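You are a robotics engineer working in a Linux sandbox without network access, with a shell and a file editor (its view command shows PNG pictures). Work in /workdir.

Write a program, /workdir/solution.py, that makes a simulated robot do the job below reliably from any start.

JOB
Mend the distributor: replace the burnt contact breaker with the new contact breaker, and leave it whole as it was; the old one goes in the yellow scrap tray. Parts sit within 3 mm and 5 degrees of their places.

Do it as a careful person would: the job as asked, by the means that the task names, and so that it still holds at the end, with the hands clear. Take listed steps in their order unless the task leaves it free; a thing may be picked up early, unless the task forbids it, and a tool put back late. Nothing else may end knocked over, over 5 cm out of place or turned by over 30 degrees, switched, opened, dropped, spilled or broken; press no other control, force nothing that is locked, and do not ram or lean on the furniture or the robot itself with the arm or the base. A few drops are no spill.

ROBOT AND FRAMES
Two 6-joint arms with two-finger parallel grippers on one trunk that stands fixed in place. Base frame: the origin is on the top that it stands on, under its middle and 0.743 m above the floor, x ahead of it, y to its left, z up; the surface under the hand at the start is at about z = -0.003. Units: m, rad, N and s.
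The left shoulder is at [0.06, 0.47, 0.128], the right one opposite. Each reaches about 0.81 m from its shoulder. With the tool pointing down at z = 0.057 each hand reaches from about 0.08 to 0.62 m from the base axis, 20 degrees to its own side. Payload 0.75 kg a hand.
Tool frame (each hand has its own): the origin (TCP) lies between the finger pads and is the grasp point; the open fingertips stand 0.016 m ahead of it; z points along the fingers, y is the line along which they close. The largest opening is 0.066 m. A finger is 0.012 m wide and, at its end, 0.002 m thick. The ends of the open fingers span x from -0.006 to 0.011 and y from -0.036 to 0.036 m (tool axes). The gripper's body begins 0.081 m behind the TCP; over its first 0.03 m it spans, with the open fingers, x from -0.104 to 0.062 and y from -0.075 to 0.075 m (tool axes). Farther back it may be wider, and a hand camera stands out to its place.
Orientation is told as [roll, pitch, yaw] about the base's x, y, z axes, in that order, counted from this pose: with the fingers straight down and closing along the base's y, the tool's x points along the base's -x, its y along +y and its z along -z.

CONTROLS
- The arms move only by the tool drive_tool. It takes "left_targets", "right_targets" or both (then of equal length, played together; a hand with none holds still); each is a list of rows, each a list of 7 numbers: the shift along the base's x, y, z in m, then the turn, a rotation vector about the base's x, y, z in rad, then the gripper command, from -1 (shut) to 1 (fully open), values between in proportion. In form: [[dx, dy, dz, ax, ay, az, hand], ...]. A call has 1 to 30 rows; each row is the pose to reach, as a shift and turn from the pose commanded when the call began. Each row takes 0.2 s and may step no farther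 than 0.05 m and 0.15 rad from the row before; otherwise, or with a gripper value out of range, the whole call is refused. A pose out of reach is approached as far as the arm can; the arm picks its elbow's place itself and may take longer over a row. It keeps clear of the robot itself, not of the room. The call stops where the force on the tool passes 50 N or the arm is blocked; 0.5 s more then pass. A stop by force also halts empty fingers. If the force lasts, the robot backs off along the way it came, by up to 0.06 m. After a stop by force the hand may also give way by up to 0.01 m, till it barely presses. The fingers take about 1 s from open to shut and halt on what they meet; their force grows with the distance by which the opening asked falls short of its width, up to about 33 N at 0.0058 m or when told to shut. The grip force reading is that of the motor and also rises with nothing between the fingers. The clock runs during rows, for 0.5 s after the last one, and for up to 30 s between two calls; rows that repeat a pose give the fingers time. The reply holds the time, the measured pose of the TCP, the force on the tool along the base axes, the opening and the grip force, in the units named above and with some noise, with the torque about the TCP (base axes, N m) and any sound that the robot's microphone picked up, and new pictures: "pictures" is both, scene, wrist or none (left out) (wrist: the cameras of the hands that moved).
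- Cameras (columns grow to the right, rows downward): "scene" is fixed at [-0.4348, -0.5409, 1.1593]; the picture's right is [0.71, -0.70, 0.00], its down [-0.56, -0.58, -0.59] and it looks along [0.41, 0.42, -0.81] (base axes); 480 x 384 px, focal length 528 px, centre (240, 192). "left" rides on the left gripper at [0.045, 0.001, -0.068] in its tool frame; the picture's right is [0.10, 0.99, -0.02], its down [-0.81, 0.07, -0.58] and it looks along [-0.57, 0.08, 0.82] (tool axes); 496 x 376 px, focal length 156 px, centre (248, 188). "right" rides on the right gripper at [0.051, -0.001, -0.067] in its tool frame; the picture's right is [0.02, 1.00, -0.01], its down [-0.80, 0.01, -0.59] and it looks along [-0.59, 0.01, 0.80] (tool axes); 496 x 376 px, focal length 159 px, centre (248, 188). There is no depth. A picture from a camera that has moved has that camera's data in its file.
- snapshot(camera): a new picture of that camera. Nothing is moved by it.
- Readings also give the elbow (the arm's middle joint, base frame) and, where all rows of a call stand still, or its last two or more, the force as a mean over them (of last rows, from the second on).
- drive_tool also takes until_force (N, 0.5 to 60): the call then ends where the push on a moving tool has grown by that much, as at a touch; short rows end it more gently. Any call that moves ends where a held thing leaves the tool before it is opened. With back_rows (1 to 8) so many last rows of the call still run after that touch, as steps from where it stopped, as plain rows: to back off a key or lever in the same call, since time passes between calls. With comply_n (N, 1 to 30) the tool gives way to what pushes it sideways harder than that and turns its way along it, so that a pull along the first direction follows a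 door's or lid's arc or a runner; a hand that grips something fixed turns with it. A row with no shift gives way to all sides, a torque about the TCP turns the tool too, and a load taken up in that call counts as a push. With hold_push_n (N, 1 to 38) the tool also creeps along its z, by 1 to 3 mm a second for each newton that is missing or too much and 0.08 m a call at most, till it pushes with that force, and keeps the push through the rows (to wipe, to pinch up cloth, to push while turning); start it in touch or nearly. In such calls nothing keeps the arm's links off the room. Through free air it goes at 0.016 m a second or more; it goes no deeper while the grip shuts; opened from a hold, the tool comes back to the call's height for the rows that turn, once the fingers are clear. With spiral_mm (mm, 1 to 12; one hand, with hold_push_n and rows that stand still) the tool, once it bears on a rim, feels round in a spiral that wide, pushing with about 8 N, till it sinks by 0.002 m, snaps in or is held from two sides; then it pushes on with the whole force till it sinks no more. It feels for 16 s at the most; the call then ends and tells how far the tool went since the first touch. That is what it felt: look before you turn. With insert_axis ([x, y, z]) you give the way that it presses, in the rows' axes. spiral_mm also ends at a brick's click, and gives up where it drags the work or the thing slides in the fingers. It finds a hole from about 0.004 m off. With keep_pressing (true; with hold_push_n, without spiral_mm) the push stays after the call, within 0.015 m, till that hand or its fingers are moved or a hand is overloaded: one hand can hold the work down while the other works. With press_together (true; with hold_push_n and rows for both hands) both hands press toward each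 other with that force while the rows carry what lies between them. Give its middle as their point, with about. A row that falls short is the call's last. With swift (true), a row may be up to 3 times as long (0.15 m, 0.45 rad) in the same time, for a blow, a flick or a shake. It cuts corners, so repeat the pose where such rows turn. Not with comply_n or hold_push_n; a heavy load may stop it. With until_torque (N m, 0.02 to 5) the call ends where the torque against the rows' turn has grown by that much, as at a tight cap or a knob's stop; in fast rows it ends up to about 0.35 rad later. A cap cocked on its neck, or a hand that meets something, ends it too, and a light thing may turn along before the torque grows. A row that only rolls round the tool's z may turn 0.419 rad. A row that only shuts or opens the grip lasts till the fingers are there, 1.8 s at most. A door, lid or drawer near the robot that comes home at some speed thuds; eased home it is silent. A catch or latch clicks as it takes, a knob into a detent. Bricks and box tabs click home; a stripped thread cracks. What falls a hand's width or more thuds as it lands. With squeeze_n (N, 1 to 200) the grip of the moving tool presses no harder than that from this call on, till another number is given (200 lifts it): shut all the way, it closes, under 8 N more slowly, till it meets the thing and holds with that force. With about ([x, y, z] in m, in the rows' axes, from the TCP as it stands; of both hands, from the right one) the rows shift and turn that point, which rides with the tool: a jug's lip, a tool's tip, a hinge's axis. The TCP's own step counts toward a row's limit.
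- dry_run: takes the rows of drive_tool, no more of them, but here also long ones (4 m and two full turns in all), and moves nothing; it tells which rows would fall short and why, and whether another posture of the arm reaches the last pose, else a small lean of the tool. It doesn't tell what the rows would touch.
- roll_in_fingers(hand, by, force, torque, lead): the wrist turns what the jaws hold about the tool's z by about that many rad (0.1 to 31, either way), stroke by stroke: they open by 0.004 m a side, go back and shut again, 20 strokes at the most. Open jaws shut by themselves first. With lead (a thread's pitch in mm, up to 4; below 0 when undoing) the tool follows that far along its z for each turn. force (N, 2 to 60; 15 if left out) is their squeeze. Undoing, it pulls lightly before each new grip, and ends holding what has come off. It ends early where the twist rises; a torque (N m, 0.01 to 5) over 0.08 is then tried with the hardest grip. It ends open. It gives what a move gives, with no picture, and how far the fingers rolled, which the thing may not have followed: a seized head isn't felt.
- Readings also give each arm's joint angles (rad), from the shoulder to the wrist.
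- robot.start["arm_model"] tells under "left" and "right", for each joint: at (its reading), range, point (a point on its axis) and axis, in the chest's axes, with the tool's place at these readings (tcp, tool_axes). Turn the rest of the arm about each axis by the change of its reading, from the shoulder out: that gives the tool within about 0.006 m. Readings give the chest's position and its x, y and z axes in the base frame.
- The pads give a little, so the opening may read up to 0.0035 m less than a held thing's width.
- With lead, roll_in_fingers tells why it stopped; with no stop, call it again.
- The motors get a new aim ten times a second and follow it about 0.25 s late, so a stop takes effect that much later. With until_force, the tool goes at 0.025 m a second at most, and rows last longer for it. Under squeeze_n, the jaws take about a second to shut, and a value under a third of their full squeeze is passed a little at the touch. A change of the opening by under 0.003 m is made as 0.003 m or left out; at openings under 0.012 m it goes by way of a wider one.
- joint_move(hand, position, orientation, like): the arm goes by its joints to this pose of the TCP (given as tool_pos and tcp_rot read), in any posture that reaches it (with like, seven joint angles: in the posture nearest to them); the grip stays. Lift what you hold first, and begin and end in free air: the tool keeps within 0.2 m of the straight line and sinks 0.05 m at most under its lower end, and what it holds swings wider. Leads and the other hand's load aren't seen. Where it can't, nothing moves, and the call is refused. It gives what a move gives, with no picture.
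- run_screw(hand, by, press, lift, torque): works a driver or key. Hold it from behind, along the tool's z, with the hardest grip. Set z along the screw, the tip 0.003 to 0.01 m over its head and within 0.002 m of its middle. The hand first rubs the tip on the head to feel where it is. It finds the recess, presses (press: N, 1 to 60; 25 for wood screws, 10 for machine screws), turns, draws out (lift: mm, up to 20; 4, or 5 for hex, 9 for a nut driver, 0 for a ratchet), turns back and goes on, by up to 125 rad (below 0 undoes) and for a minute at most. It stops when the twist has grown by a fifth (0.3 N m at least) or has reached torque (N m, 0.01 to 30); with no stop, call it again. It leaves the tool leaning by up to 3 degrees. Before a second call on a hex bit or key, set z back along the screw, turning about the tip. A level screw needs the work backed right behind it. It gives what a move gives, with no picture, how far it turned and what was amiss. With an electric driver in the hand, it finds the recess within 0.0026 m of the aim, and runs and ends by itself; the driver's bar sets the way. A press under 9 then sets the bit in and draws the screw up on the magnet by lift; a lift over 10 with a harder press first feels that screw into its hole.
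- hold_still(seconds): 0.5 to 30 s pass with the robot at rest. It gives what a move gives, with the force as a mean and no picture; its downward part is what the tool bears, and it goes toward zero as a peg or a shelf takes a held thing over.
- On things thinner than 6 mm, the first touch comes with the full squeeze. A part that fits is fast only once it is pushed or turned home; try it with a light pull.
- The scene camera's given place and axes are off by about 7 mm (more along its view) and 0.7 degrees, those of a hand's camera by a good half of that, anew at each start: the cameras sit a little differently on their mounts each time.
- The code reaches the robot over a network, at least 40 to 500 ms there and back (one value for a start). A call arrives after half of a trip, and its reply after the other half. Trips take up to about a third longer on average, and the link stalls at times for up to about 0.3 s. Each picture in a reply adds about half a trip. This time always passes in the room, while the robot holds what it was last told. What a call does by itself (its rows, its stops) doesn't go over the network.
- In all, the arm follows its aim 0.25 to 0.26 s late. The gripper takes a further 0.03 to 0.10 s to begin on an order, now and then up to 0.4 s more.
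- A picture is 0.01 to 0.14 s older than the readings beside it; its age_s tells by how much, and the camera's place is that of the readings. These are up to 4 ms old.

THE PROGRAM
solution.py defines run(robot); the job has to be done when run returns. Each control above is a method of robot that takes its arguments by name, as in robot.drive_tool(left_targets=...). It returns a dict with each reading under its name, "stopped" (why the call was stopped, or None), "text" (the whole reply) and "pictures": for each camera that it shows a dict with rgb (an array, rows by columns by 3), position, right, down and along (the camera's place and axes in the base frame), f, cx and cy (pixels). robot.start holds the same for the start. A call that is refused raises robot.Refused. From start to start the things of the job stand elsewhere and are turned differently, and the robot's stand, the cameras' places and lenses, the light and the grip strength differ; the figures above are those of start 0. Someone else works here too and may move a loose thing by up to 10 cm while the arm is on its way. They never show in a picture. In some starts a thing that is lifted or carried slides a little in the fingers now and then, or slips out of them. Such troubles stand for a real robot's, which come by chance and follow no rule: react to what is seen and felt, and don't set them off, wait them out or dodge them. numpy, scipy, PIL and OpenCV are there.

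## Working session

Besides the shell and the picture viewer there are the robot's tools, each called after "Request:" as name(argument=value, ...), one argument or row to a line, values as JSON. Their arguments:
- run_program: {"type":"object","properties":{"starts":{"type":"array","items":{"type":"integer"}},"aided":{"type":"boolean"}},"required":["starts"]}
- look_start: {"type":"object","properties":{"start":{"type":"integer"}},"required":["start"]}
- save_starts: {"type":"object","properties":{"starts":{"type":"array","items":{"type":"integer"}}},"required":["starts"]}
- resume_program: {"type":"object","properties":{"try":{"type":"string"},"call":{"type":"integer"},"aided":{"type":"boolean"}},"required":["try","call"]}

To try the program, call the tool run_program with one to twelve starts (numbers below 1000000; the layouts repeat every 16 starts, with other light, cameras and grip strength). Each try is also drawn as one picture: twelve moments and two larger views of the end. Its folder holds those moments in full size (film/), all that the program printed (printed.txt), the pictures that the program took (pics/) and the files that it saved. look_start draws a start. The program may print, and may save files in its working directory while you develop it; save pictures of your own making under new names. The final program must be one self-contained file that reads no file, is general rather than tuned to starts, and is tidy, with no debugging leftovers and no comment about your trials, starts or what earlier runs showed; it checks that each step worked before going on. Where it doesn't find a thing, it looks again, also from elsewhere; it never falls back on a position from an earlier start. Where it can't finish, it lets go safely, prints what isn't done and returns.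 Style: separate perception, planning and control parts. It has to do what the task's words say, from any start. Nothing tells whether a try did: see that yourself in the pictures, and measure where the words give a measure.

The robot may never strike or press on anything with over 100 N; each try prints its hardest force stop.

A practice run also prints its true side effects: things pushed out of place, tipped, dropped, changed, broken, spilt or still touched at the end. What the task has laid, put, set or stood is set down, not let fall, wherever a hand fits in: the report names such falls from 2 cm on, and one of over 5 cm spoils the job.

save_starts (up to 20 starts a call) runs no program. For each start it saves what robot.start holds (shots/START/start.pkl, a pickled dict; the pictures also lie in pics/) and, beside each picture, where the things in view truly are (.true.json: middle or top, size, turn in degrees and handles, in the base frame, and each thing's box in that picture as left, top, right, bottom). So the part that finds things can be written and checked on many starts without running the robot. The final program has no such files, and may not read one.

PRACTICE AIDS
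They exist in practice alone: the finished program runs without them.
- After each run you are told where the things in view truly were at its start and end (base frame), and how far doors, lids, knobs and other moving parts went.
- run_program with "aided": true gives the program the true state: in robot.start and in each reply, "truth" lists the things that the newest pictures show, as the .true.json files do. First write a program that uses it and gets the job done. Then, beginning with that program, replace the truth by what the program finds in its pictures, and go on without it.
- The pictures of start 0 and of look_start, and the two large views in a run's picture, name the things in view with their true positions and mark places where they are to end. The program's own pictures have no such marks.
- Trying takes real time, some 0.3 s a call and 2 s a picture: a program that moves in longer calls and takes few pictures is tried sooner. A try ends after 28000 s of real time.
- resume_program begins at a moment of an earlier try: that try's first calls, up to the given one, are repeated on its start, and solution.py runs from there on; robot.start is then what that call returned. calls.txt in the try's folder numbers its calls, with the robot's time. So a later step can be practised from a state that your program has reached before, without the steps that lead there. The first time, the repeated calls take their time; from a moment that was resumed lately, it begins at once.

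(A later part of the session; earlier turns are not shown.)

```bash
cd /workdir && cat src/00_head.py src/10_model.py src/15_shapes.py
```

```text
"""Replace the contact breaker of an ignition distributor.

The arms first calibrate themselves from their own pictures.  Cap, rotor arm and dust
shield are then taken off and parked, the burnt breaker is laid in the scrap tray, the
new one is set on its pins, and shield, rotor and cap go back on.

Parts of this file: geometry, robot model, perception, planning, control, job.
"""
import functools
import itertools

import cv2
import numpy as np
from scipy import ndimage
from scipy.linalg import block_diag
from scipy.spatial import ConvexHull
from scipy.spatial.transform import Rotation

MM = 0.001
DEG = np.pi / 180
UP = np.array([0.0, 0.0, 1.0])


class StepFailed(Exception):
    """A step of the job did not work out."""


# ======================================================================================
# Geometry: poses are 4 x 4 matrices
# ======================================================================================

def rotation(vector):
    return Rotation.from_rotvec(vector).as_matrix()


def rotation_vector(matrix):
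    return Rotation.from_matrix(matrix).as_rotvec()


def rot_y(angle):
    c, s = np.cos(angle), np.sin(angle)
    return np.array([[c, 0, s], [0, 1, 0], [-s, 0, c]])


def rot_z(angle):
    c, s = np.cos(angle), np.sin(angle)
    return np.array([[c, -s, 0], [s, c, 0], [0, 0, 1]])


def pose(position=(0, 0, 0), axes=np.eye(3)):
    frame = np.eye(4)
    frame[:3, :3], frame[:3, 3] = axes, position
    return frame


def inverse(frame):
    return pose(-frame[:3, :3].T @ frame[:3, 3], frame[:3, :3].T)


def apply(frame, points):
    return np.asarray(points, float) @ frame[:3, :3].T + frame[:3, 3]


def shifted(frame, shift):
    return pose(frame[:3, 3] + shift, frame[:3, :3])


def at_height(frame, height):
    return shifted(frame, UP * (height - frame[2, 3]))


def difference(target, frame):
    """Shift and turn, in base axes, that take `frame` to `target`."""
    return np.r_[target[:3, 3] - frame[:3, 3], rotation_vector(target[:3, :3] @ frame[:3, :3].T)]


def displaced(frame, step):
    return pose(frame[:3, 3] + step[:3], rotation(step[3:6]) @ frame[:3, :3])


def wrap(angle, period=2 * np.pi):
    return (angle + period / 2) % period - period / 2


def unit(vectors):
    return vectors / np.maximum(np.linalg.norm(vectors, axis=-1, keepdims=True), 1e-12)


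def heading(frame):
    """Turn of a frame about the vertical, read from its y axis."""
    return np.arctan2(-frame[0, 1], frame[1, 1])


def tilt(frame):
    return np.arccos(np.clip(frame[2, 2], -1, 1))


def pointing_down(position, yaw, lean=(0, 0, 0)):
    """Tool pose with the fingers down, turned by `yaw` and then by the vector `lean`."""
    return pose(position, rotation(lean) @ rot_z(yaw) @ np.diag([-1.0, 1.0, -1.0]))


def cross_matrices(v):
    zero = np.zeros(len(v))
    return np.stack([zero, -v[:, 2], v[:, 1], v[:, 2], zero, -v[:, 0],
                     -v[:, 1], v[:, 0], zero], 1).reshape(-1, 3, 3)


# ======================================================================================
# Robot model
# ======================================================================================

class Kinematics:
    """One arm: waist, shoulder, elbow and a spherical wrist, with its calibration."""

    def __init__(self, start, hand):
        model = start["arm_model"][hand]
        real = [i for i, axis in enumerate(model["axis"]) if np.any(axis)]
        chest = UP * start["chest position"][2]
        points = np.array(model["point"])[real] + chest
        tool = pose(np.array(model["tcp"]) + chest, np.array(model["tool_axes"]).T)
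        self.shoulder = points[1]
        self.lengths = np.linalg.norm(np.diff([*points[[1, 2, 4]], tool[:3, 3]], axis=0), axis=1)
        joints = self.joints(tool)
        sense = np.sign(np.sum(self.jacobian(joints)[3:].T * np.array(model["axis"])[real], 1))
        room = (np.array(model["range"]) - np.array(model["at"])[:, None])[real]
        self.limits = np.sort(joints[:, None] + sense[:, None] * room, axis=1)
        self.nominal_mount = inverse(read_tool(start, hand)) @ read_camera(start["pictures"][hand])
        self.errors = np.zeros(12)  # six encoder offsets, then the camera's shift and turn

    def chain(self, q):
        """Elbow, wrist centre, tool pose and joint axes."""
        waist = rot_z(q[0])
        forearm = waist @ rot_y(q[1] + q[2]) @ rot_z(q[3])
        tool = forearm @ rot_y(q[4]) @ rot_z(q[5])
        elbow = self.shoulder + self.lengths[0] * (waist @ rot_y(q[1]))[:, 2]
        wrist = elbow + self.lengths[1] * forearm[:, 2]
        axes = np.array([UP, waist[:, 1], waist[:, 1], forearm[:, 2], forearm[:, 1], tool[:, 2]])
        return elbow, wrist, pose(wrist + self.lengths[2] * tool[:, 2], tool), axes

    def tool(self, q):
        return self.chain(q)[2]

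    def jacobian(self, q):
        elbow, wrist, tool, axes = self.chain(q)
        pivots = np.array([self.shoulder, self.shoulder, elbow, wrist, wrist, wrist])
        return np.vstack([np.cross(axes, tool[:3, 3] - pivots).T, axes.T])

    def joints(self, tool):
        """Joint angles for a tool pose; the elbow is straight where it is too far away."""
        upper, fore, hand = self.lengths
        reach = tool[:3, 3] - hand * tool[:3, 2] - self.shoulder
        waist = np.arctan2(reach[1], reach[0])
        elbow = np.arccos(np.clip((reach @ reach - upper ** 2 - fore ** 2) / (2 * upper * fore), -1, 1))
        shoulder = (np.arctan2(np.hypot(*reach[:2]), reach[2])
                    - np.arctan2(fore * np.sin(elbow), upper + fore * np.cos(elbow)))
        w = (rot_z(waist) @ rot_y(shoulder + elbow)).T @ tool[:3, :3]
        return np.array([waist, shoulder, elbow, np.arctan2(w[1, 2], w[0, 2]),
                         np.arccos(np.clip(w[2, 2], -1, 1)), np.arctan2(w[2, 1], -w[2, 0])])

    @property
    def offsets(self):
        return self.errors[:6]

    def camera(self, read_joints, errors=None):
        """True pose of the hand's camera at these joint readings."""
        errors = self.errors if errors is None else errors
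        return self.tool(read_joints + errors[:6]) @ displaced(self.nominal_mount, errors[6:])

    def margin(self, tool):
        """How far (rad) the arm stays from its joint stops and singular postures."""
        q = self.joints(tool)
        read = q - self.offsets
        return min(np.min(read - self.limits[:, 0]), np.min(self.limits[:, 1] - read),
                   q[2] - 0.25, q[4] - 0.2, 1.5 - abs(q[3]))


def read_tool(reply, hand):
    axes = Rotation.from_euler("xyz", reply[hand + "_tcp_rot"]).as_matrix()
    return pose(reply[hand + "_tool_pos"], axes @ np.diag([-1.0, 1.0, -1.0]))


def read_camera(picture):
    axes = np.array([picture["right"], picture["down"], picture["along"]]).T
    return pose(picture["position"], Rotation.from_matrix(axes).as_matrix())


# ======================================================================================
# Shapes of the parts and of the fingers, in millimetres
# ======================================================================================

EDGE_SPACING = 1.0
SKIN = 0.15  # rays may graze a solid this deeply without being hidden by it


def line_samples(a, b):
    """Points along a straight edge, with its direction."""
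    count = int(np.linalg.norm(b - a) / EDGE_SPACING)
    points = a + np.outer((np.arange(count) + 0.5) / max(count, 1), b - a)
    return np.c_[points, np.tile(unit(b - a), (count, 1))]


class Round:
    """An upright cylinder or cone, perhaps with a bore."""

    def __init__(self, paint, radius, low, high, at=(0, 0), top_radius=None, bore=0):
        self.paint, self.low, self.high, self.bore = paint, low, high, bore
        self.at = np.array(at, float)
        self.radii = radius, top_radius or radius

    def rim(self, radius, height):
        angle = np.linspace(0, 2 * np.pi, int(2 * np.pi * radius / EDGE_SPACING), endpoint=False)
        c, s = np.cos(angle), np.sin(angle)
        return np.c_[self.at + radius * np.c_[c, s], np.full(len(c), height), -s, c, 0 * c]

    def edges(self, eye):
        found = [self.rim(self.radii[1], self.high), self.rim(self.bore, self.high)]
        if self.high - self.low > 1:
            found.append(self.rim(self.radii[0], self.low))
        towards = eye[:2] - self.at
        flare = (self.radii[1] - self.radii[0]) / (self.high - self.low)
        cosine = (self.radii[0] + flare * (eye[2] - self.low)) / max(np.hypot(*towards), 1e-6)
        for side in (-1, 1) if abs(cosine) < 1 else ():
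            angle = np.arctan2(towards[1], towards[0]) + side * np.arccos(cosine)
            out = np.array([np.cos(angle), np.sin(angle)])
            found.append(line_samples(np.r_[self.at + self.radii[0] * out, self.low],
                                      np.r_[self.at + self.radii[1] * out, self.high]))
        return np.vstack(found)

    def _crossings(self, eye, rays, radius):
        start = eye[:2] - self.at
        a, b = np.sum(rays[:, :2] ** 2, 1) + 1e-12, rays[:, :2] @ start
        half = np.sqrt(np.maximum(b * b - a * (start @ start - radius ** 2), 0))
        return (-b - half) / a, (half - b) / a

    def entry(self, eye, rays):
        """Multiple of each ray at which it enters the solid; infinite where it misses."""
        near, far = self._crossings(eye, rays, min(self.radii) - SKIN)
        ends = (np.array([[self.low + SKIN], [self.high - SKIN]]) - eye[2]) / (rays[:, 2] + 1e-12)
        enter, leave = np.maximum(near, ends.min(0)), np.minimum(far, ends.max(0))
        if self.bore:
            near, far = self._crossings(eye, rays, self.bore + SKIN)
            enter = np.where((near < enter) & (enter < far), far, enter)
        return np.where((enter < leave) & (leave > 0), enter, np.inf)

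    def distance(self, points):
        out = np.hypot(*(points[:, :2] - self.at).T) - max(self.radii)
        over = np.maximum(points[:, 2] - self.high, self.low - points[:, 2])
        return np.where((out > 0) & (over > 0), np.hypot(out, over), np.maximum(out, over))


class Loft:
    """A convex solid between two outlines with matching corners."""

    def __init__(self, paint, first, second):
        self.paint = paint
        first, second = np.array(first, float), np.array(second, float)
        self.planes = np.unique(ConvexHull(np.vstack([first, second])).equations.round(6), axis=0)
        pairs = [*zip(first, np.roll(first, 1, 0)), *zip(second, np.roll(second, 1, 0)), *zip(first, second)]
        self.samples = np.vstack([line_samples(a, b) for a, b in pairs])

    def edges(self, eye):
        return self.samples

    def entry(self, eye, rays):
        slope = rays @ self.planes[:, :3].T + 1e-12
        reach = -(self.planes[:, :3] @ eye + self.planes[:, 3] + SKIN) / slope
        enter = np.where(slope < 0, reach, -np.inf).max(1)
        leave = np.where(slope > 0, reach, np.inf).min(1)
        return np.where((enter < leave) & (leave > 0), enter, np.inf)

    def distance(self, points):
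        return (self.planes[:, :3] @ points.T + self.planes[:, 3:]).max(0)


def block(paint, x, y, z):
    corners = [(x[0], y[0]), (x[1], y[0]), (x[1], y[1]), (x[0], y[1])]
    return Loft(paint, *([(*corner, level) for corner in corners] for level in z))


class Thing:
    """Solids at a pose, with a size factor."""

    def __init__(self, solids, frame, scale=1.0):
        self.solids, self.frame, self.scale = solids, frame, scale

    @property
    def position(self):
        return self.frame[:3, 3]

    def at(self, frame):
        return Thing(self.solids, frame, self.scale)

    def to_world(self, points):
        return apply(self.frame, np.asarray(points, float) * self.scale * MM)

    def to_local(self, points):
        return apply(inverse(self.frame), points) / (self.scale * MM)

    def entries(self, eye, points):
        """For each solid, the share of the way from the eye to each point at which it is met."""
        eye = self.to_local(eye)
        rays = self.to_local(points) - eye
        return np.array([solid.entry(eye, rays) for solid in self.solids])

    def distance(self, points):
        local = self.to_local(points)
        return np.min([solid.distance(local) for solid in self.solids], 0) * self.scale * MM

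    def outline(self):
        """Points along all edges."""
        return self.to_world(np.vstack([solid.edges(np.array([1e3, 0, 0]))[:, :3] for solid in self.solids]))

    def ball(self):
        """Centre and radius of a sphere round the thing."""
        points = self.outline()
        local = self.to_local(points)
        centre = self.to_world((local.min(0) + local.max(0)) / 2)
        return centre, np.linalg.norm(points - centre, axis=1).max()

    @property
    def centre(self):
        return self.ball[0]

    def turned(self, turn, about=None):
        """The thing turned by a rotation vector about a point, by default its centre."""
        about = self.centre if about is None else about
        return self.at(pose(about, rotation(turn)) @ shifted(self.frame, -about))

    def visible_edges(self, view, others=()):
        """Points on the edges that this view shows, and the edges' directions."""
        samples = np.vstack([solid.edges(self.to_local(view.eye)) for solid in self.solids])
        points, directions = self.to_world(samples[:, :3]), samples[:, 3:] @ self.frame[:3, :3].T
        shown = view.sees(points, (self, *others))
        return points[shown], directions[shown]

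    def visible_surface(self, view, others=(), across=30):
        """Points spread evenly over what this view shows of the thing, and their paints."""
        centre, radius = self.ball
        along = unit(centre - view.eye)
        right = unit(np.cross(view.camera[:3, 1], along))
        steps = np.linspace(-1.1, 1.1, across) * radius
        aims = (centre + steps[:, None, None] * right + steps[:, None] * np.cross(along, right)).reshape(-1, 3)
        entries = self.entries(view.eye, aims)
        hit = np.isfinite(entries.min(0))
        points = view.eye + (aims[hit] - view.eye) * entries.min(0)[hit, None]
        paints = np.array([PAINTS.index(solid.paint) for solid in self.solids])[entries.argmin(0)[hit]]
        shown = view.sees(points, others)
        return points[shown], paints[shown]


def breaker(tube, frame):
    return [Round(tube, 5.3, 0, 16.4, (-8, 0), bore=3.5), Round(frame, 4.4, 0, 16.4, (8, 0), bore=2.3),
            block(frame, (-3.5, 4.5), (-3.5, 3.5), (0, 16))]


PAINTS = ["red", "yellow", "black", "light"]
TOWERS = [((0, 0), 77.4)] + [((13.7 * a, 13.7 * b), 70.0) for a in (-1, 1) for b in (-1, 1)]
CAP = ([Round("red", 35.8, 0, 31.5), Round("red", 27.1, 31.5, 54.8)]
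       + [Round("red", 5.9, 54.8, top - 0.8, at) for at, top in TOWERS]
       + [Round("yellow", 3.7, top - 0.8, top, at) for at, top in TOWERS])
ROTOR = [Round("black", 10.7, 0, 19.0), block("black", (8, 19.2), (-3.8, 3.8), (10.6, 19.0)),
         block("yellow", (-2.5, 22.0), (-2.6, 2.6), (19.0, 19.9))]
SHIELD = [Round("light", 27.3, 0, 22.1, bore=8.5)]
BREAKER = breaker("red", "light")
BURNT = breaker("black", "black")
BODY = [Round("light", 35.8, -6.2, -0.2), Round("light", 32.5, -0.2, 2.8), Round("light", 31.4, 6.6, 7, bore=28.6),
        Round("yellow", 28.6, 3.0, 3.4), Round("light", 7.3, 3.4, 28.2), Round("light", 5.5, 28.2, 39.1),
        Round("light", 5.5, 39.1, 40.5, top_radius=4.5)]
BODY_HEIGHT = 87.4  # from the bench up to the cap's seat
STAND = [Round("light", 34, -20, -6.2), block("red", (-23, 23), (-23, 23), (-82, -20)),
         block("red", (-53, 53), (-42, 42), (-BODY_HEIGHT, -80))]
VACUUM_CAN = [Round("light", 6, 30, 48), Round("light", 20.5, 53, 59), Round("light", 2.5, 68, 81)]

FINGER_BLADE = [(8.3, 15, 1.0), (-1.4, 15, 1.0), (-11.5, -56, 14), (25.3, -43, 11.5)]  # x, z, thickness
FINGER_ROOT = [(25.3, -43, 11.5), (-11.5, -56, 14), (-11, -75, 30), (27, -75, 30), (34, -54, 24), (33, -49, 18)]


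def finger(outline, side, opening):
    inner = opening / MM / 2
    return Loft("black", [(x, side * inner, z) for x, z, _ in outline],
                [(x, side * (inner + thickness), z) for x, z, thickness in outline])


def fingers(tool, opening, outlines=(FINGER_BLADE, FINGER_ROOT)):
    return Thing([finger(outline, side, opening) for outline in outlines for side in (-1, 1)], tool)
```

```bash
cd /workdir && cat src/20_calib.py src/30_fit.py
```

```text
# ======================================================================================
# Perception: pictures and self-calibration
# ======================================================================================

class View:
    """A picture of a hand camera, with the joint readings at which it was taken."""

    def __init__(self, kin, picture, opening):
        self.kin = kin
        self.rgb = np.ascontiguousarray(picture["rgb"], dtype=np.uint8)
        self.focal = picture["f"]
        self.centre = np.array([picture["cx"], picture["cy"]]) - 0.5
        self.opening = opening
        self.read_joints = kin.joints(read_camera(picture) @ inverse(kin.nominal_mount))
        self.locate()

    def locate(self):
        """Take the camera's and the tool's pose from the present calibration."""
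        self.camera = self.kin.camera(self.read_joints)
        self.tool = self.kin.tool(self.read_joints + self.kin.offsets)
        self.eye = self.camera[:3, 3]
        self.fingers = fingers(self.tool, self.opening)

    def project(self, points):
        local = (np.asarray(points) - self.eye) @ self.camera[:3, :3]
        return local[..., :2] / np.maximum(local[..., 2:], 1e-3) * self.focal + self.centre

    def rays(self, pixels):
        flat = (np.asarray(pixels, float) - self.centre) / self.focal
        return np.concatenate([flat, np.ones_like(flat[..., :1])], -1) @ self.camera[:3, :3].T

    def on_level(self, pixels, height):
        """Where the rays through these pixels meet a horizontal plane."""
        rays = self.rays(pixels)
        return self.eye + rays * (height - self.eye[2]) / np.minimum(rays[..., 2:], -1e-3)

    def contains(self, points, border=4):
        pixels = self.project(points)
        ahead = (np.asarray(points) - self.eye) @ self.camera[:3, 2] > 0.01
        return ahead & np.all((pixels > border) & (pixels < np.array(self.rgb.shape[1::-1]) - 1 - border), -1)

    def sees(self, points, things):
        """Which points lie in the picture and behind none of the things."""
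        shown = self.contains(points)
        for thing in things:
            shown[shown] = thing.entries(self.eye, points[shown]).min(0) > 1
        return shown

    def colours(self, pixels):
        """Interpolated colours at an array of rows by columns of pixel positions."""
        pixels = pixels.astype(np.float32)
        return cv2.remap(self.smooth, pixels[..., 0], pixels[..., 1], cv2.INTER_CUBIC,
                         borderMode=cv2.BORDER_REPLICATE)

    def smooth(self):
        return cv2.GaussianBlur(self.rgb.astype(np.float32), (0, 0), 0.6)

    def finger_mask(self):
        """Pixels in which the hand's own fingers show."""
        mask = np.zeros(self.rgb.shape[:2], np.uint8)
        for solid in self.fingers.solids:
            pixels = self.project(self.fingers.to_world(solid.samples[:, :3]))
            cv2.fillConvexPoly(mask, cv2.convexHull(np.int32(pixels.round())), 1)
        return mask > 0

    def edge_field(self):
        """Products xx, xy and yy of the unit normals of the picture's clear edges."""
        dx, dy = (cv2.Sobel(self.smooth, -1, *order, scale=1 / 8) for order in ((1, 0), (0, 1)))
        field = np.stack([(dx * dx).sum(2), (dx * dy).sum(2), (dy * dy).sum(2)], -1)
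        power = field[..., 0] + field[..., 2]
        return cv2.GaussianBlur(field / (ndimage.maximum_filter(power, 5) + FAINT_EDGE ** 2)[..., None], (0, 0), 0.5)


class Calibrator:
    """Bundle adjustment of encoder offsets and camera mounts on natural features."""

    PRIOR = np.r_[np.array([0.7, 0.7, 0.7, 2.5, 2.5, 2.5]) * DEG, [4 * MM] * 3, [0.4 * DEG] * 3]
    JITTER = np.r_[[0.15 * MM] * 3, [0.02 * DEG] * 3]
    PIXEL_NOISE = 0.3

    def __init__(self, kinematics):
        self.kinematics = list(kinematics)
        self.sift = cv2.SIFT_create(nfeatures=900, contrastThreshold=0.012, enable_precise_upscale=True)
        self.views, self.features, self.links = [], [], []
        self.cloud = np.zeros((0, 3))

    def add(self, view):
        """Match a new picture against all earlier ones."""
        grey = cv2.cvtColor(view.rgb, cv2.COLOR_RGB2GRAY)
        keys, descriptors = self.sift.detectAndCompute(grey, np.uint8(~ndimage.binary_dilation(view.finger_mask, iterations=12)))
        if len(keys) < 20:
            return
        spots = (np.array([key.pt for key in keys]) - view.centre) / view.focal
        descriptors = np.sqrt(descriptors / descriptors.sum(1, keepdims=True))
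        for index, (old_spots, old_descriptors) in enumerate(self.features):
            new, old = self._match(descriptors, old_descriptors)
            if len(new) < 18:
                continue
            _, good = cv2.findEssentialMat(spots[new], old_spots[old], np.eye(3),
                                           cv2.RANSAC, 0.99, 0.8 / view.focal, 200)
            if good is not None and good.sum() >= 16:
                good = good.ravel() > 0
                self.links += [((len(self.views), a), (index, b)) for a, b in zip(new[good], old[good])]
        self.views.append(view)
        self.features.append((spots, descriptors))

    @staticmethod
    def _match(first, second):
        likeness = first @ second.T
        rows, best = np.arange(len(first)), likeness.argmax(1)
        runner_up, winner = np.partition(likeness, -2, axis=1)[:, -2:].T
        clear = (likeness.argmax(0)[best] == rows) & (1 - winner < 0.6 * (1 - runner_up))
        return rows[clear], best[clear]

    def _tracks(self):
        """View index, point index and image position of every observation."""
        parent = {}

        def root(node):
            while parent.setdefault(node, node) != node:
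                parent[node] = parent[parent[node]]
                node = parent[node]
            return node

        for a, b in self.links:
            parent[root(a)] = root(b)
        groups = {}
        for node in list(parent):
            groups.setdefault(root(node), []).append(node)
        tracks = [g for g in groups.values() if len(g) >= 3 and len({v for v, _ in g}) == len(g)]
        if len(tracks) < 40:
            raise StepFailed("too few features to calibrate the arms")
        rows = np.array([(v, n, *self.features[v][0][k]) for n, g in enumerate(tracks) for v, k in g])
        return rows[:, 0].astype(int), rows[:, 1].astype(int), rows[:, 2:]

    @staticmethod
    def _triangulate(cameras, point, spots):
        rays = unit(np.einsum("nij,nj->ni", cameras[:, :3, :3], np.c_[spots, np.ones(len(spots))]))
        eyes = cameras[:, :3, 3]
        across = np.eye(3) - rays[:, :, None] * rays[:, None]
        a, b = np.zeros((point.max() + 1, 3, 3)), np.zeros((point.max() + 1, 3))
        np.add.at(a, point, across + 1e-4 * np.eye(3))
        np.add.at(b, point, np.einsum("nij,nj->ni", across, eyes) + 1e-4 * (eyes + rays))
        return np.linalg.solve(a, b[..., None])[..., 0]

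    def _reduced_system(self, cameras, cloud, view, point, spots, softness):
        """Normal equations for the camera poses, with the points eliminated."""
        focal = np.array([v.focal for v in self.views])[view]
        axes, sight = cameras[view, :3, :3], cloud[point] - cameras[view, :3, 3]
        local = np.einsum("nji,nj->ni", axes, sight)
        depth = np.maximum(local[:, 2:], 0.01)
        residual = (local[:, :2] / depth - spots) * focal[:, None]
        miss = np.linalg.norm(residual, axis=1)
        weight = (local[:, 2] > 0.02) / np.hypot(1, miss / softness) / self.PIXEL_NOISE
        lens = np.concatenate([np.eye(2) / depth[:, None], (-local[:, :2] / depth ** 2)[..., None]], 2)
        by_point = lens @ axes.transpose(0, 2, 1) * (focal * weight)[:, None, None]
        by_camera = np.concatenate([-by_point, by_point @ cross_matrices(sight)], 2)
        residual = residual * weight[:, None]
        n_views, n_points = len(cameras), len(cloud)
        cc, pp = np.zeros((n_views, 6, 6)), np.tile(10 * np.eye(3), (n_points, 1, 1))
        c_pull, p_pull = np.zeros((n_views, 6)), np.zeros((n_points, 3))
        np.add.at(cc, view, by_camera.transpose(0, 2, 1) @ by_camera)
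        np.add.at(pp, point, by_point.transpose(0, 2, 1) @ by_point)
        np.add.at(c_pull, view, np.einsum("nij,ni->nj", by_camera, residual))
        np.add.at(p_pull, point, np.einsum("nij,ni->nj", by_point, residual))
        cp = np.zeros((n_views, 6, n_points, 3))
        cp[view, :, point, :] = by_camera.transpose(0, 2, 1) @ by_point
        cp, pp_inverse = cp.reshape(-1, n_points, 3), np.linalg.inv(pp)
        gain = np.einsum("anj,njk->ank", cp, pp_inverse).reshape(6 * n_views, -1)
        cp = cp.reshape(6 * n_views, -1)

        def point_step(camera_step):
            return -np.einsum("nij,nj->ni", pp_inverse, p_pull + (camera_step @ cp).reshape(-1, 3))

        spread = np.sqrt(np.trace(pp_inverse, axis1=1, axis2=2))
        return block_diag(*cc) - gain @ cp.T, c_pull.ravel() - gain @ p_pull.ravel(), point_step, miss, spread

    def _sensitivity(self):
        """Change of every camera pose with the arms' errors and with its own reading noise."""
        by_errors = np.zeros((len(self.views), 6, len(self.kinematics), 12))
        for n, view in enumerate(self.views):
            for k, nudge in enumerate(1e-5 * np.eye(12)):
                nudged = view.kin.camera(view.read_joints, view.kin.errors + nudge)
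                by_errors[n, :, self.kinematics.index(view.kin), k] = difference(nudged, view.camera) / 1e-5
        return np.hstack([by_errors.reshape(6 * len(self.views), -1), np.eye(6 * len(self.views))])

    def solve(self):
        """Update the arms' calibration and the cloud of well-measured points."""
        view, point, spots = self._tracks()
        jitter = np.zeros((len(self.views), 6))
        stiffness = np.r_[np.tile(self.PRIOR, len(self.kinematics)), np.tile(self.JITTER, len(self.views))] ** -2
        for round_, softness in enumerate([12, 10, 8, 6, 4, 3, 2, 1.5, 1, 1, 0.7, 0.5, 0.5, 0.5, 0.5, 0.5]):
            cameras = np.array([displaced(v.camera, j) for v, j in zip(self.views, jitter)])
            if round_ in (0, 2, 4, 6, 9):
                cloud = self._triangulate(cameras[view], point, spots)
                chain = self._sensitivity()
            hessian, pull, point_step, miss, spread = self._reduced_system(
                cameras, cloud, view, point, spots, softness)
            state = np.r_[np.ravel([kin.errors for kin in self.kinematics]), jitter.ravel()]
            step = -np.linalg.solve(chain.T @ hessian @ chain + np.diag(stiffness),
                                    chain.T @ pull + stiffness * state)
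            cloud = cloud + point_step(chain @ step)
            for n, kin in enumerate(self.kinematics):
                kin.errors = kin.errors + step[12 * n:12 * n + 12]
            jitter += step[12 * len(self.kinematics):].reshape(-1, 6)
            for v in self.views:
                v.locate()
        if np.median(miss) > 0.8:
            raise StepFailed("the calibration of the arms does not fit the pictures")
        share = np.bincount(point, miss < 1.0) / np.bincount(point)
        self.cloud = cloud[(spread < 4 * MM) & (share > 0.75)]


# ======================================================================================
# Perception: fitting shapes to pictures
# ======================================================================================

FAINT_EDGE = 5.0  # colour change a pixel at which an edge counts half


def edge_normals(view, points, directions):
    """Pixels of edge points, the edges' normals there, and how long a piece each stands for."""
    pixels = view.project(points)
    along = view.project(points + MM * directions) - pixels
    return pixels, unit(along)[:, ::-1] * [1, -1], np.minimum(np.linalg.norm(along, axis=1) / 1.5, 1)


def edge_profiles(view, pixels, normals, offsets):
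    """Contrast across each edge, at these offsets along its normal."""
    spots = pixels[:, None] + np.r_[offsets[0] - 0.5, offsets, offsets[-1] + 0.5][:, None] * normals[:, None]
    along = (normals[:, ::-1] * [0.7, -0.7])[:, None]
    colours = (view.colours(spots - along) + view.colours(spots + along)) / 2
    return np.linalg.norm(colours[:, 2:] - colours[:, :-2], axis=2)


def nearest_edges(view, pixels, normals, reach):
    """Distance to the likeliest edge along each normal, and how far it can be trusted."""
    offsets = np.arange(-np.ceil(2 * reach + 2), np.ceil(2 * reach + 2) + 0.1, 0.5)
    contrast = edge_profiles(view, pixels, normals, offsets)
    before, here, after = contrast[:, :-2], contrast[:, 1:-1], contrast[:, 2:]
    place = offsets[1:-1] + 0.25 * (after - before) / np.maximum(2 * here - before - after, 1e-6)
    trust = ((here >= before) & (here > after)) * here ** 2 / (here ** 2 + FAINT_EDGE ** 2)
    trust = trust * (0.5 + 0.5 * here / (here + 5 * FAINT_EDGE)) / (1 + (place / reach) ** 2) ** 2
    trust *= (here / (ndimage.maximum_filter1d(here, 13, axis=1) + 1e-6)) ** 2  # halos of sharpened edges
    best = np.arange(len(pixels)), trust.argmax(1)
    return np.clip(place[best], offsets[0], offsets[-1]), trust[best]


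def edge_sensitivity(view, points, normals):
    """Pixels by which each point moves along its normal for a metre along each base axis."""
    local = (points - view.eye) @ view.camera[:3, :3]
    in_camera = np.c_[normals, -np.sum(normals * local[:, :2], 1) / local[:, 2]]
    return in_camera * view.focal / local[:, 2:] @ view.camera[:3, :3].T


def fit_edges(thing, views, spread, others=(), reaches=(2, 1.5, 1, 1, 1), prior=None, own_fingers=True):
    """Move a thing until its edges lie on those of the pictures.

    `spread` tells how far it may be from `prior`: shift and turn along the prior's axes,
    and relative size.  Returns the thing and the share of its edges that were found.
    """
    prior = prior or thing
    axes = block_diag(prior.frame[:3, :3], prior.frame[:3, :3], 1)
    stiffness = axes @ np.diag(np.maximum(spread, 1e-7) ** -2.0) @ axes.T
    found = 0.0
    for reach in reaches:
        hessian = stiffness.copy()
        pull = stiffness @ np.r_[difference(prior.frame, thing.frame), np.log(prior.scale / thing.scale)]
        found, expected = 0.0, 1e-6
        for view in views:
            points, directions = thing.visible_edges(view, [*others, view.fingers] if own_fingers else others)
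            if len(points) == 0:
                continue
            pixels, normals, lengths = edge_normals(view, points, directions)
            offsets, trust = nearest_edges(view, pixels, normals, reach)
            by_shift, lever = edge_sensitivity(view, points, normals), points - thing.position
            rows = np.c_[by_shift, np.cross(lever, by_shift), np.sum(lever * by_shift, 1)]
            weighted = rows.T * trust * lengths / reach ** 2
            hessian, pull = hessian + weighted @ rows, pull + weighted @ offsets
            found, expected = found + trust @ lengths, expected + lengths.sum()
        step = np.linalg.solve(hessian, pull)
        thing = Thing(thing.solids, displaced(thing.frame, step), thing.scale * np.exp(step[6]))
        found /= expected
    return thing, found


def leeway(side, height, lean, turn, size=0.0):
    """Spread for `fit_edges`, from millimetres and degrees."""
    return np.array([side * MM, side * MM, height * MM, lean * DEG, lean * DEG, turn * DEG, size])


def paint_scores(colours, backdrop):
    """How well colours suit each of the paints, from -1 to 1, against a backdrop's colour."""
    logs, backdrop = np.log(np.maximum(colours, 0) + 8), np.log(backdrop + 8)
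    red, yellow = logs[..., 0] - logs[..., 1], logs[..., 1] - logs[..., 2]
    lighter = logs.mean(-1) - backdrop.mean()
    is_red = (red - 0.33) / 0.15
    is_yellow = (yellow - 0.3 - 3 * np.maximum(red - 0.3, 0)) / 0.15
    plain = 1 - np.maximum(is_red, is_yellow)
    return np.tanh(np.stack([np.minimum(is_red, 2 - is_yellow), is_yellow, np.minimum((-lighter - 0.4) / 0.3, plain),
                             np.minimum((lighter - 0.2) / 0.2, plain)], -1))


def look_up(image, pixels):
    pixels = pixels.astype(np.float32)
    return cv2.remap(image, pixels[..., 0], pixels[..., 1], cv2.INTER_LINEAR, borderMode=cv2.BORDER_REPLICATE)


class Matcher:
    """Rates poses of a thing near one place by the paints and edges that the views show."""

    EDGE_WEIGHT = 4.0

    def __init__(self, near, views, others=()):
        self.views, self.others = views, list(others)
        self.paints = [self._paint_map(view, *near.ball) for view in views]

    @staticmethod
    def _paint_map(view, centre, radius):
        rows, columns = np.indices(view.finger_mask.shape)
        column, row = view.project(centre)
        away = np.hypot(rows - row, columns - column) / view.focal * np.linalg.norm(centre - view.eye) / radius
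        around = (away > 0.8) & (away < 2.2) & ~view.finger_mask
        scores = paint_scores(view.smooth, np.median(view.smooth[around if around.any() else ~around], 0))
        scores[view.finger_mask, PAINTS.index("black")] = 0.5
        return scores.astype(np.float32)

    def rate(self, thing, shifts=np.zeros((1, 3)), with_edges=True):
        """Mean agreement of the paints and of the edges, for each shift of the thing."""
        paint, edge = np.zeros((2, len(shifts)))
        area = length = 1e-6
        for view, paint_map in zip(self.views, self.paints):
            points, paints = thing.visible_surface(view, [*self.others, view.fingers])
            if len(points) == 0:
                continue
            scores = look_up(paint_map, view.project(points + shifts[:, None]))[:, np.arange(len(points)), paints]
            weights = np.bincount(paints)[paints] ** -0.5  # a small patch of another paint tells much
            paint, area = paint + scores @ weights, area + weights.sum()
            points, directions = thing.visible_edges(view, [*self.others, view.fingers]) if with_edges else ((), ())
            if len(points):
                _, normals, lengths = edge_normals(view, points, directions)
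                weights = lengths[:, None] * normals[:, [0, 0, 1]] * normals[:, [0, 1, 1]] * [1, 2, 1]
                field = look_up(view.edge_field, view.project(points + shifts[:, None]))
                edge, length = edge + np.einsum("spk,pk->s", field, weights), length + lengths.sum()
        return paint / area, edge / length

    def score(self, thing):
        paint, edge = self.rate(thing)
        return paint[0] + self.EDGE_WEIGHT * edge[0]

    def best(self, things, shifts, count=1, with_edges=True):
        """The likeliest of these poses, each under its best shift."""
        ranked = []
        for thing in things:
            paint, edge = self.rate(thing, shifts, with_edges)
            scores = paint + self.EDGE_WEIGHT * edge
            ranked.append((scores.max(), thing.at(shifted(thing.frame, shifts[scores.argmax()]))))
        return [thing for _, thing in sorted(ranked, key=lambda entry: -entry[0])[:count]]


def lattice(step, *spans):
    """Shifts on a grid that reaches by the `spans` vectors to either side."""
    counts = [int(np.ceil(np.linalg.norm(span) / step)) for span in spans]
    return np.array(list(itertools.product(*(np.linspace(-1, 1, 2 * n + 1) for n in counts)))) @ np.array(spans)


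def level_lattice(step, span):
    return lattice(step, [span, 0, 0], [0, span, 0])


def angles(step, span):
    """Angles to either side of zero, or all round if `span` is a half turn."""
    count = int(np.ceil(span / step - 1e-6))
    return np.linspace(-span, span, 2 * count + 1)[int(span >= np.pi):]
```

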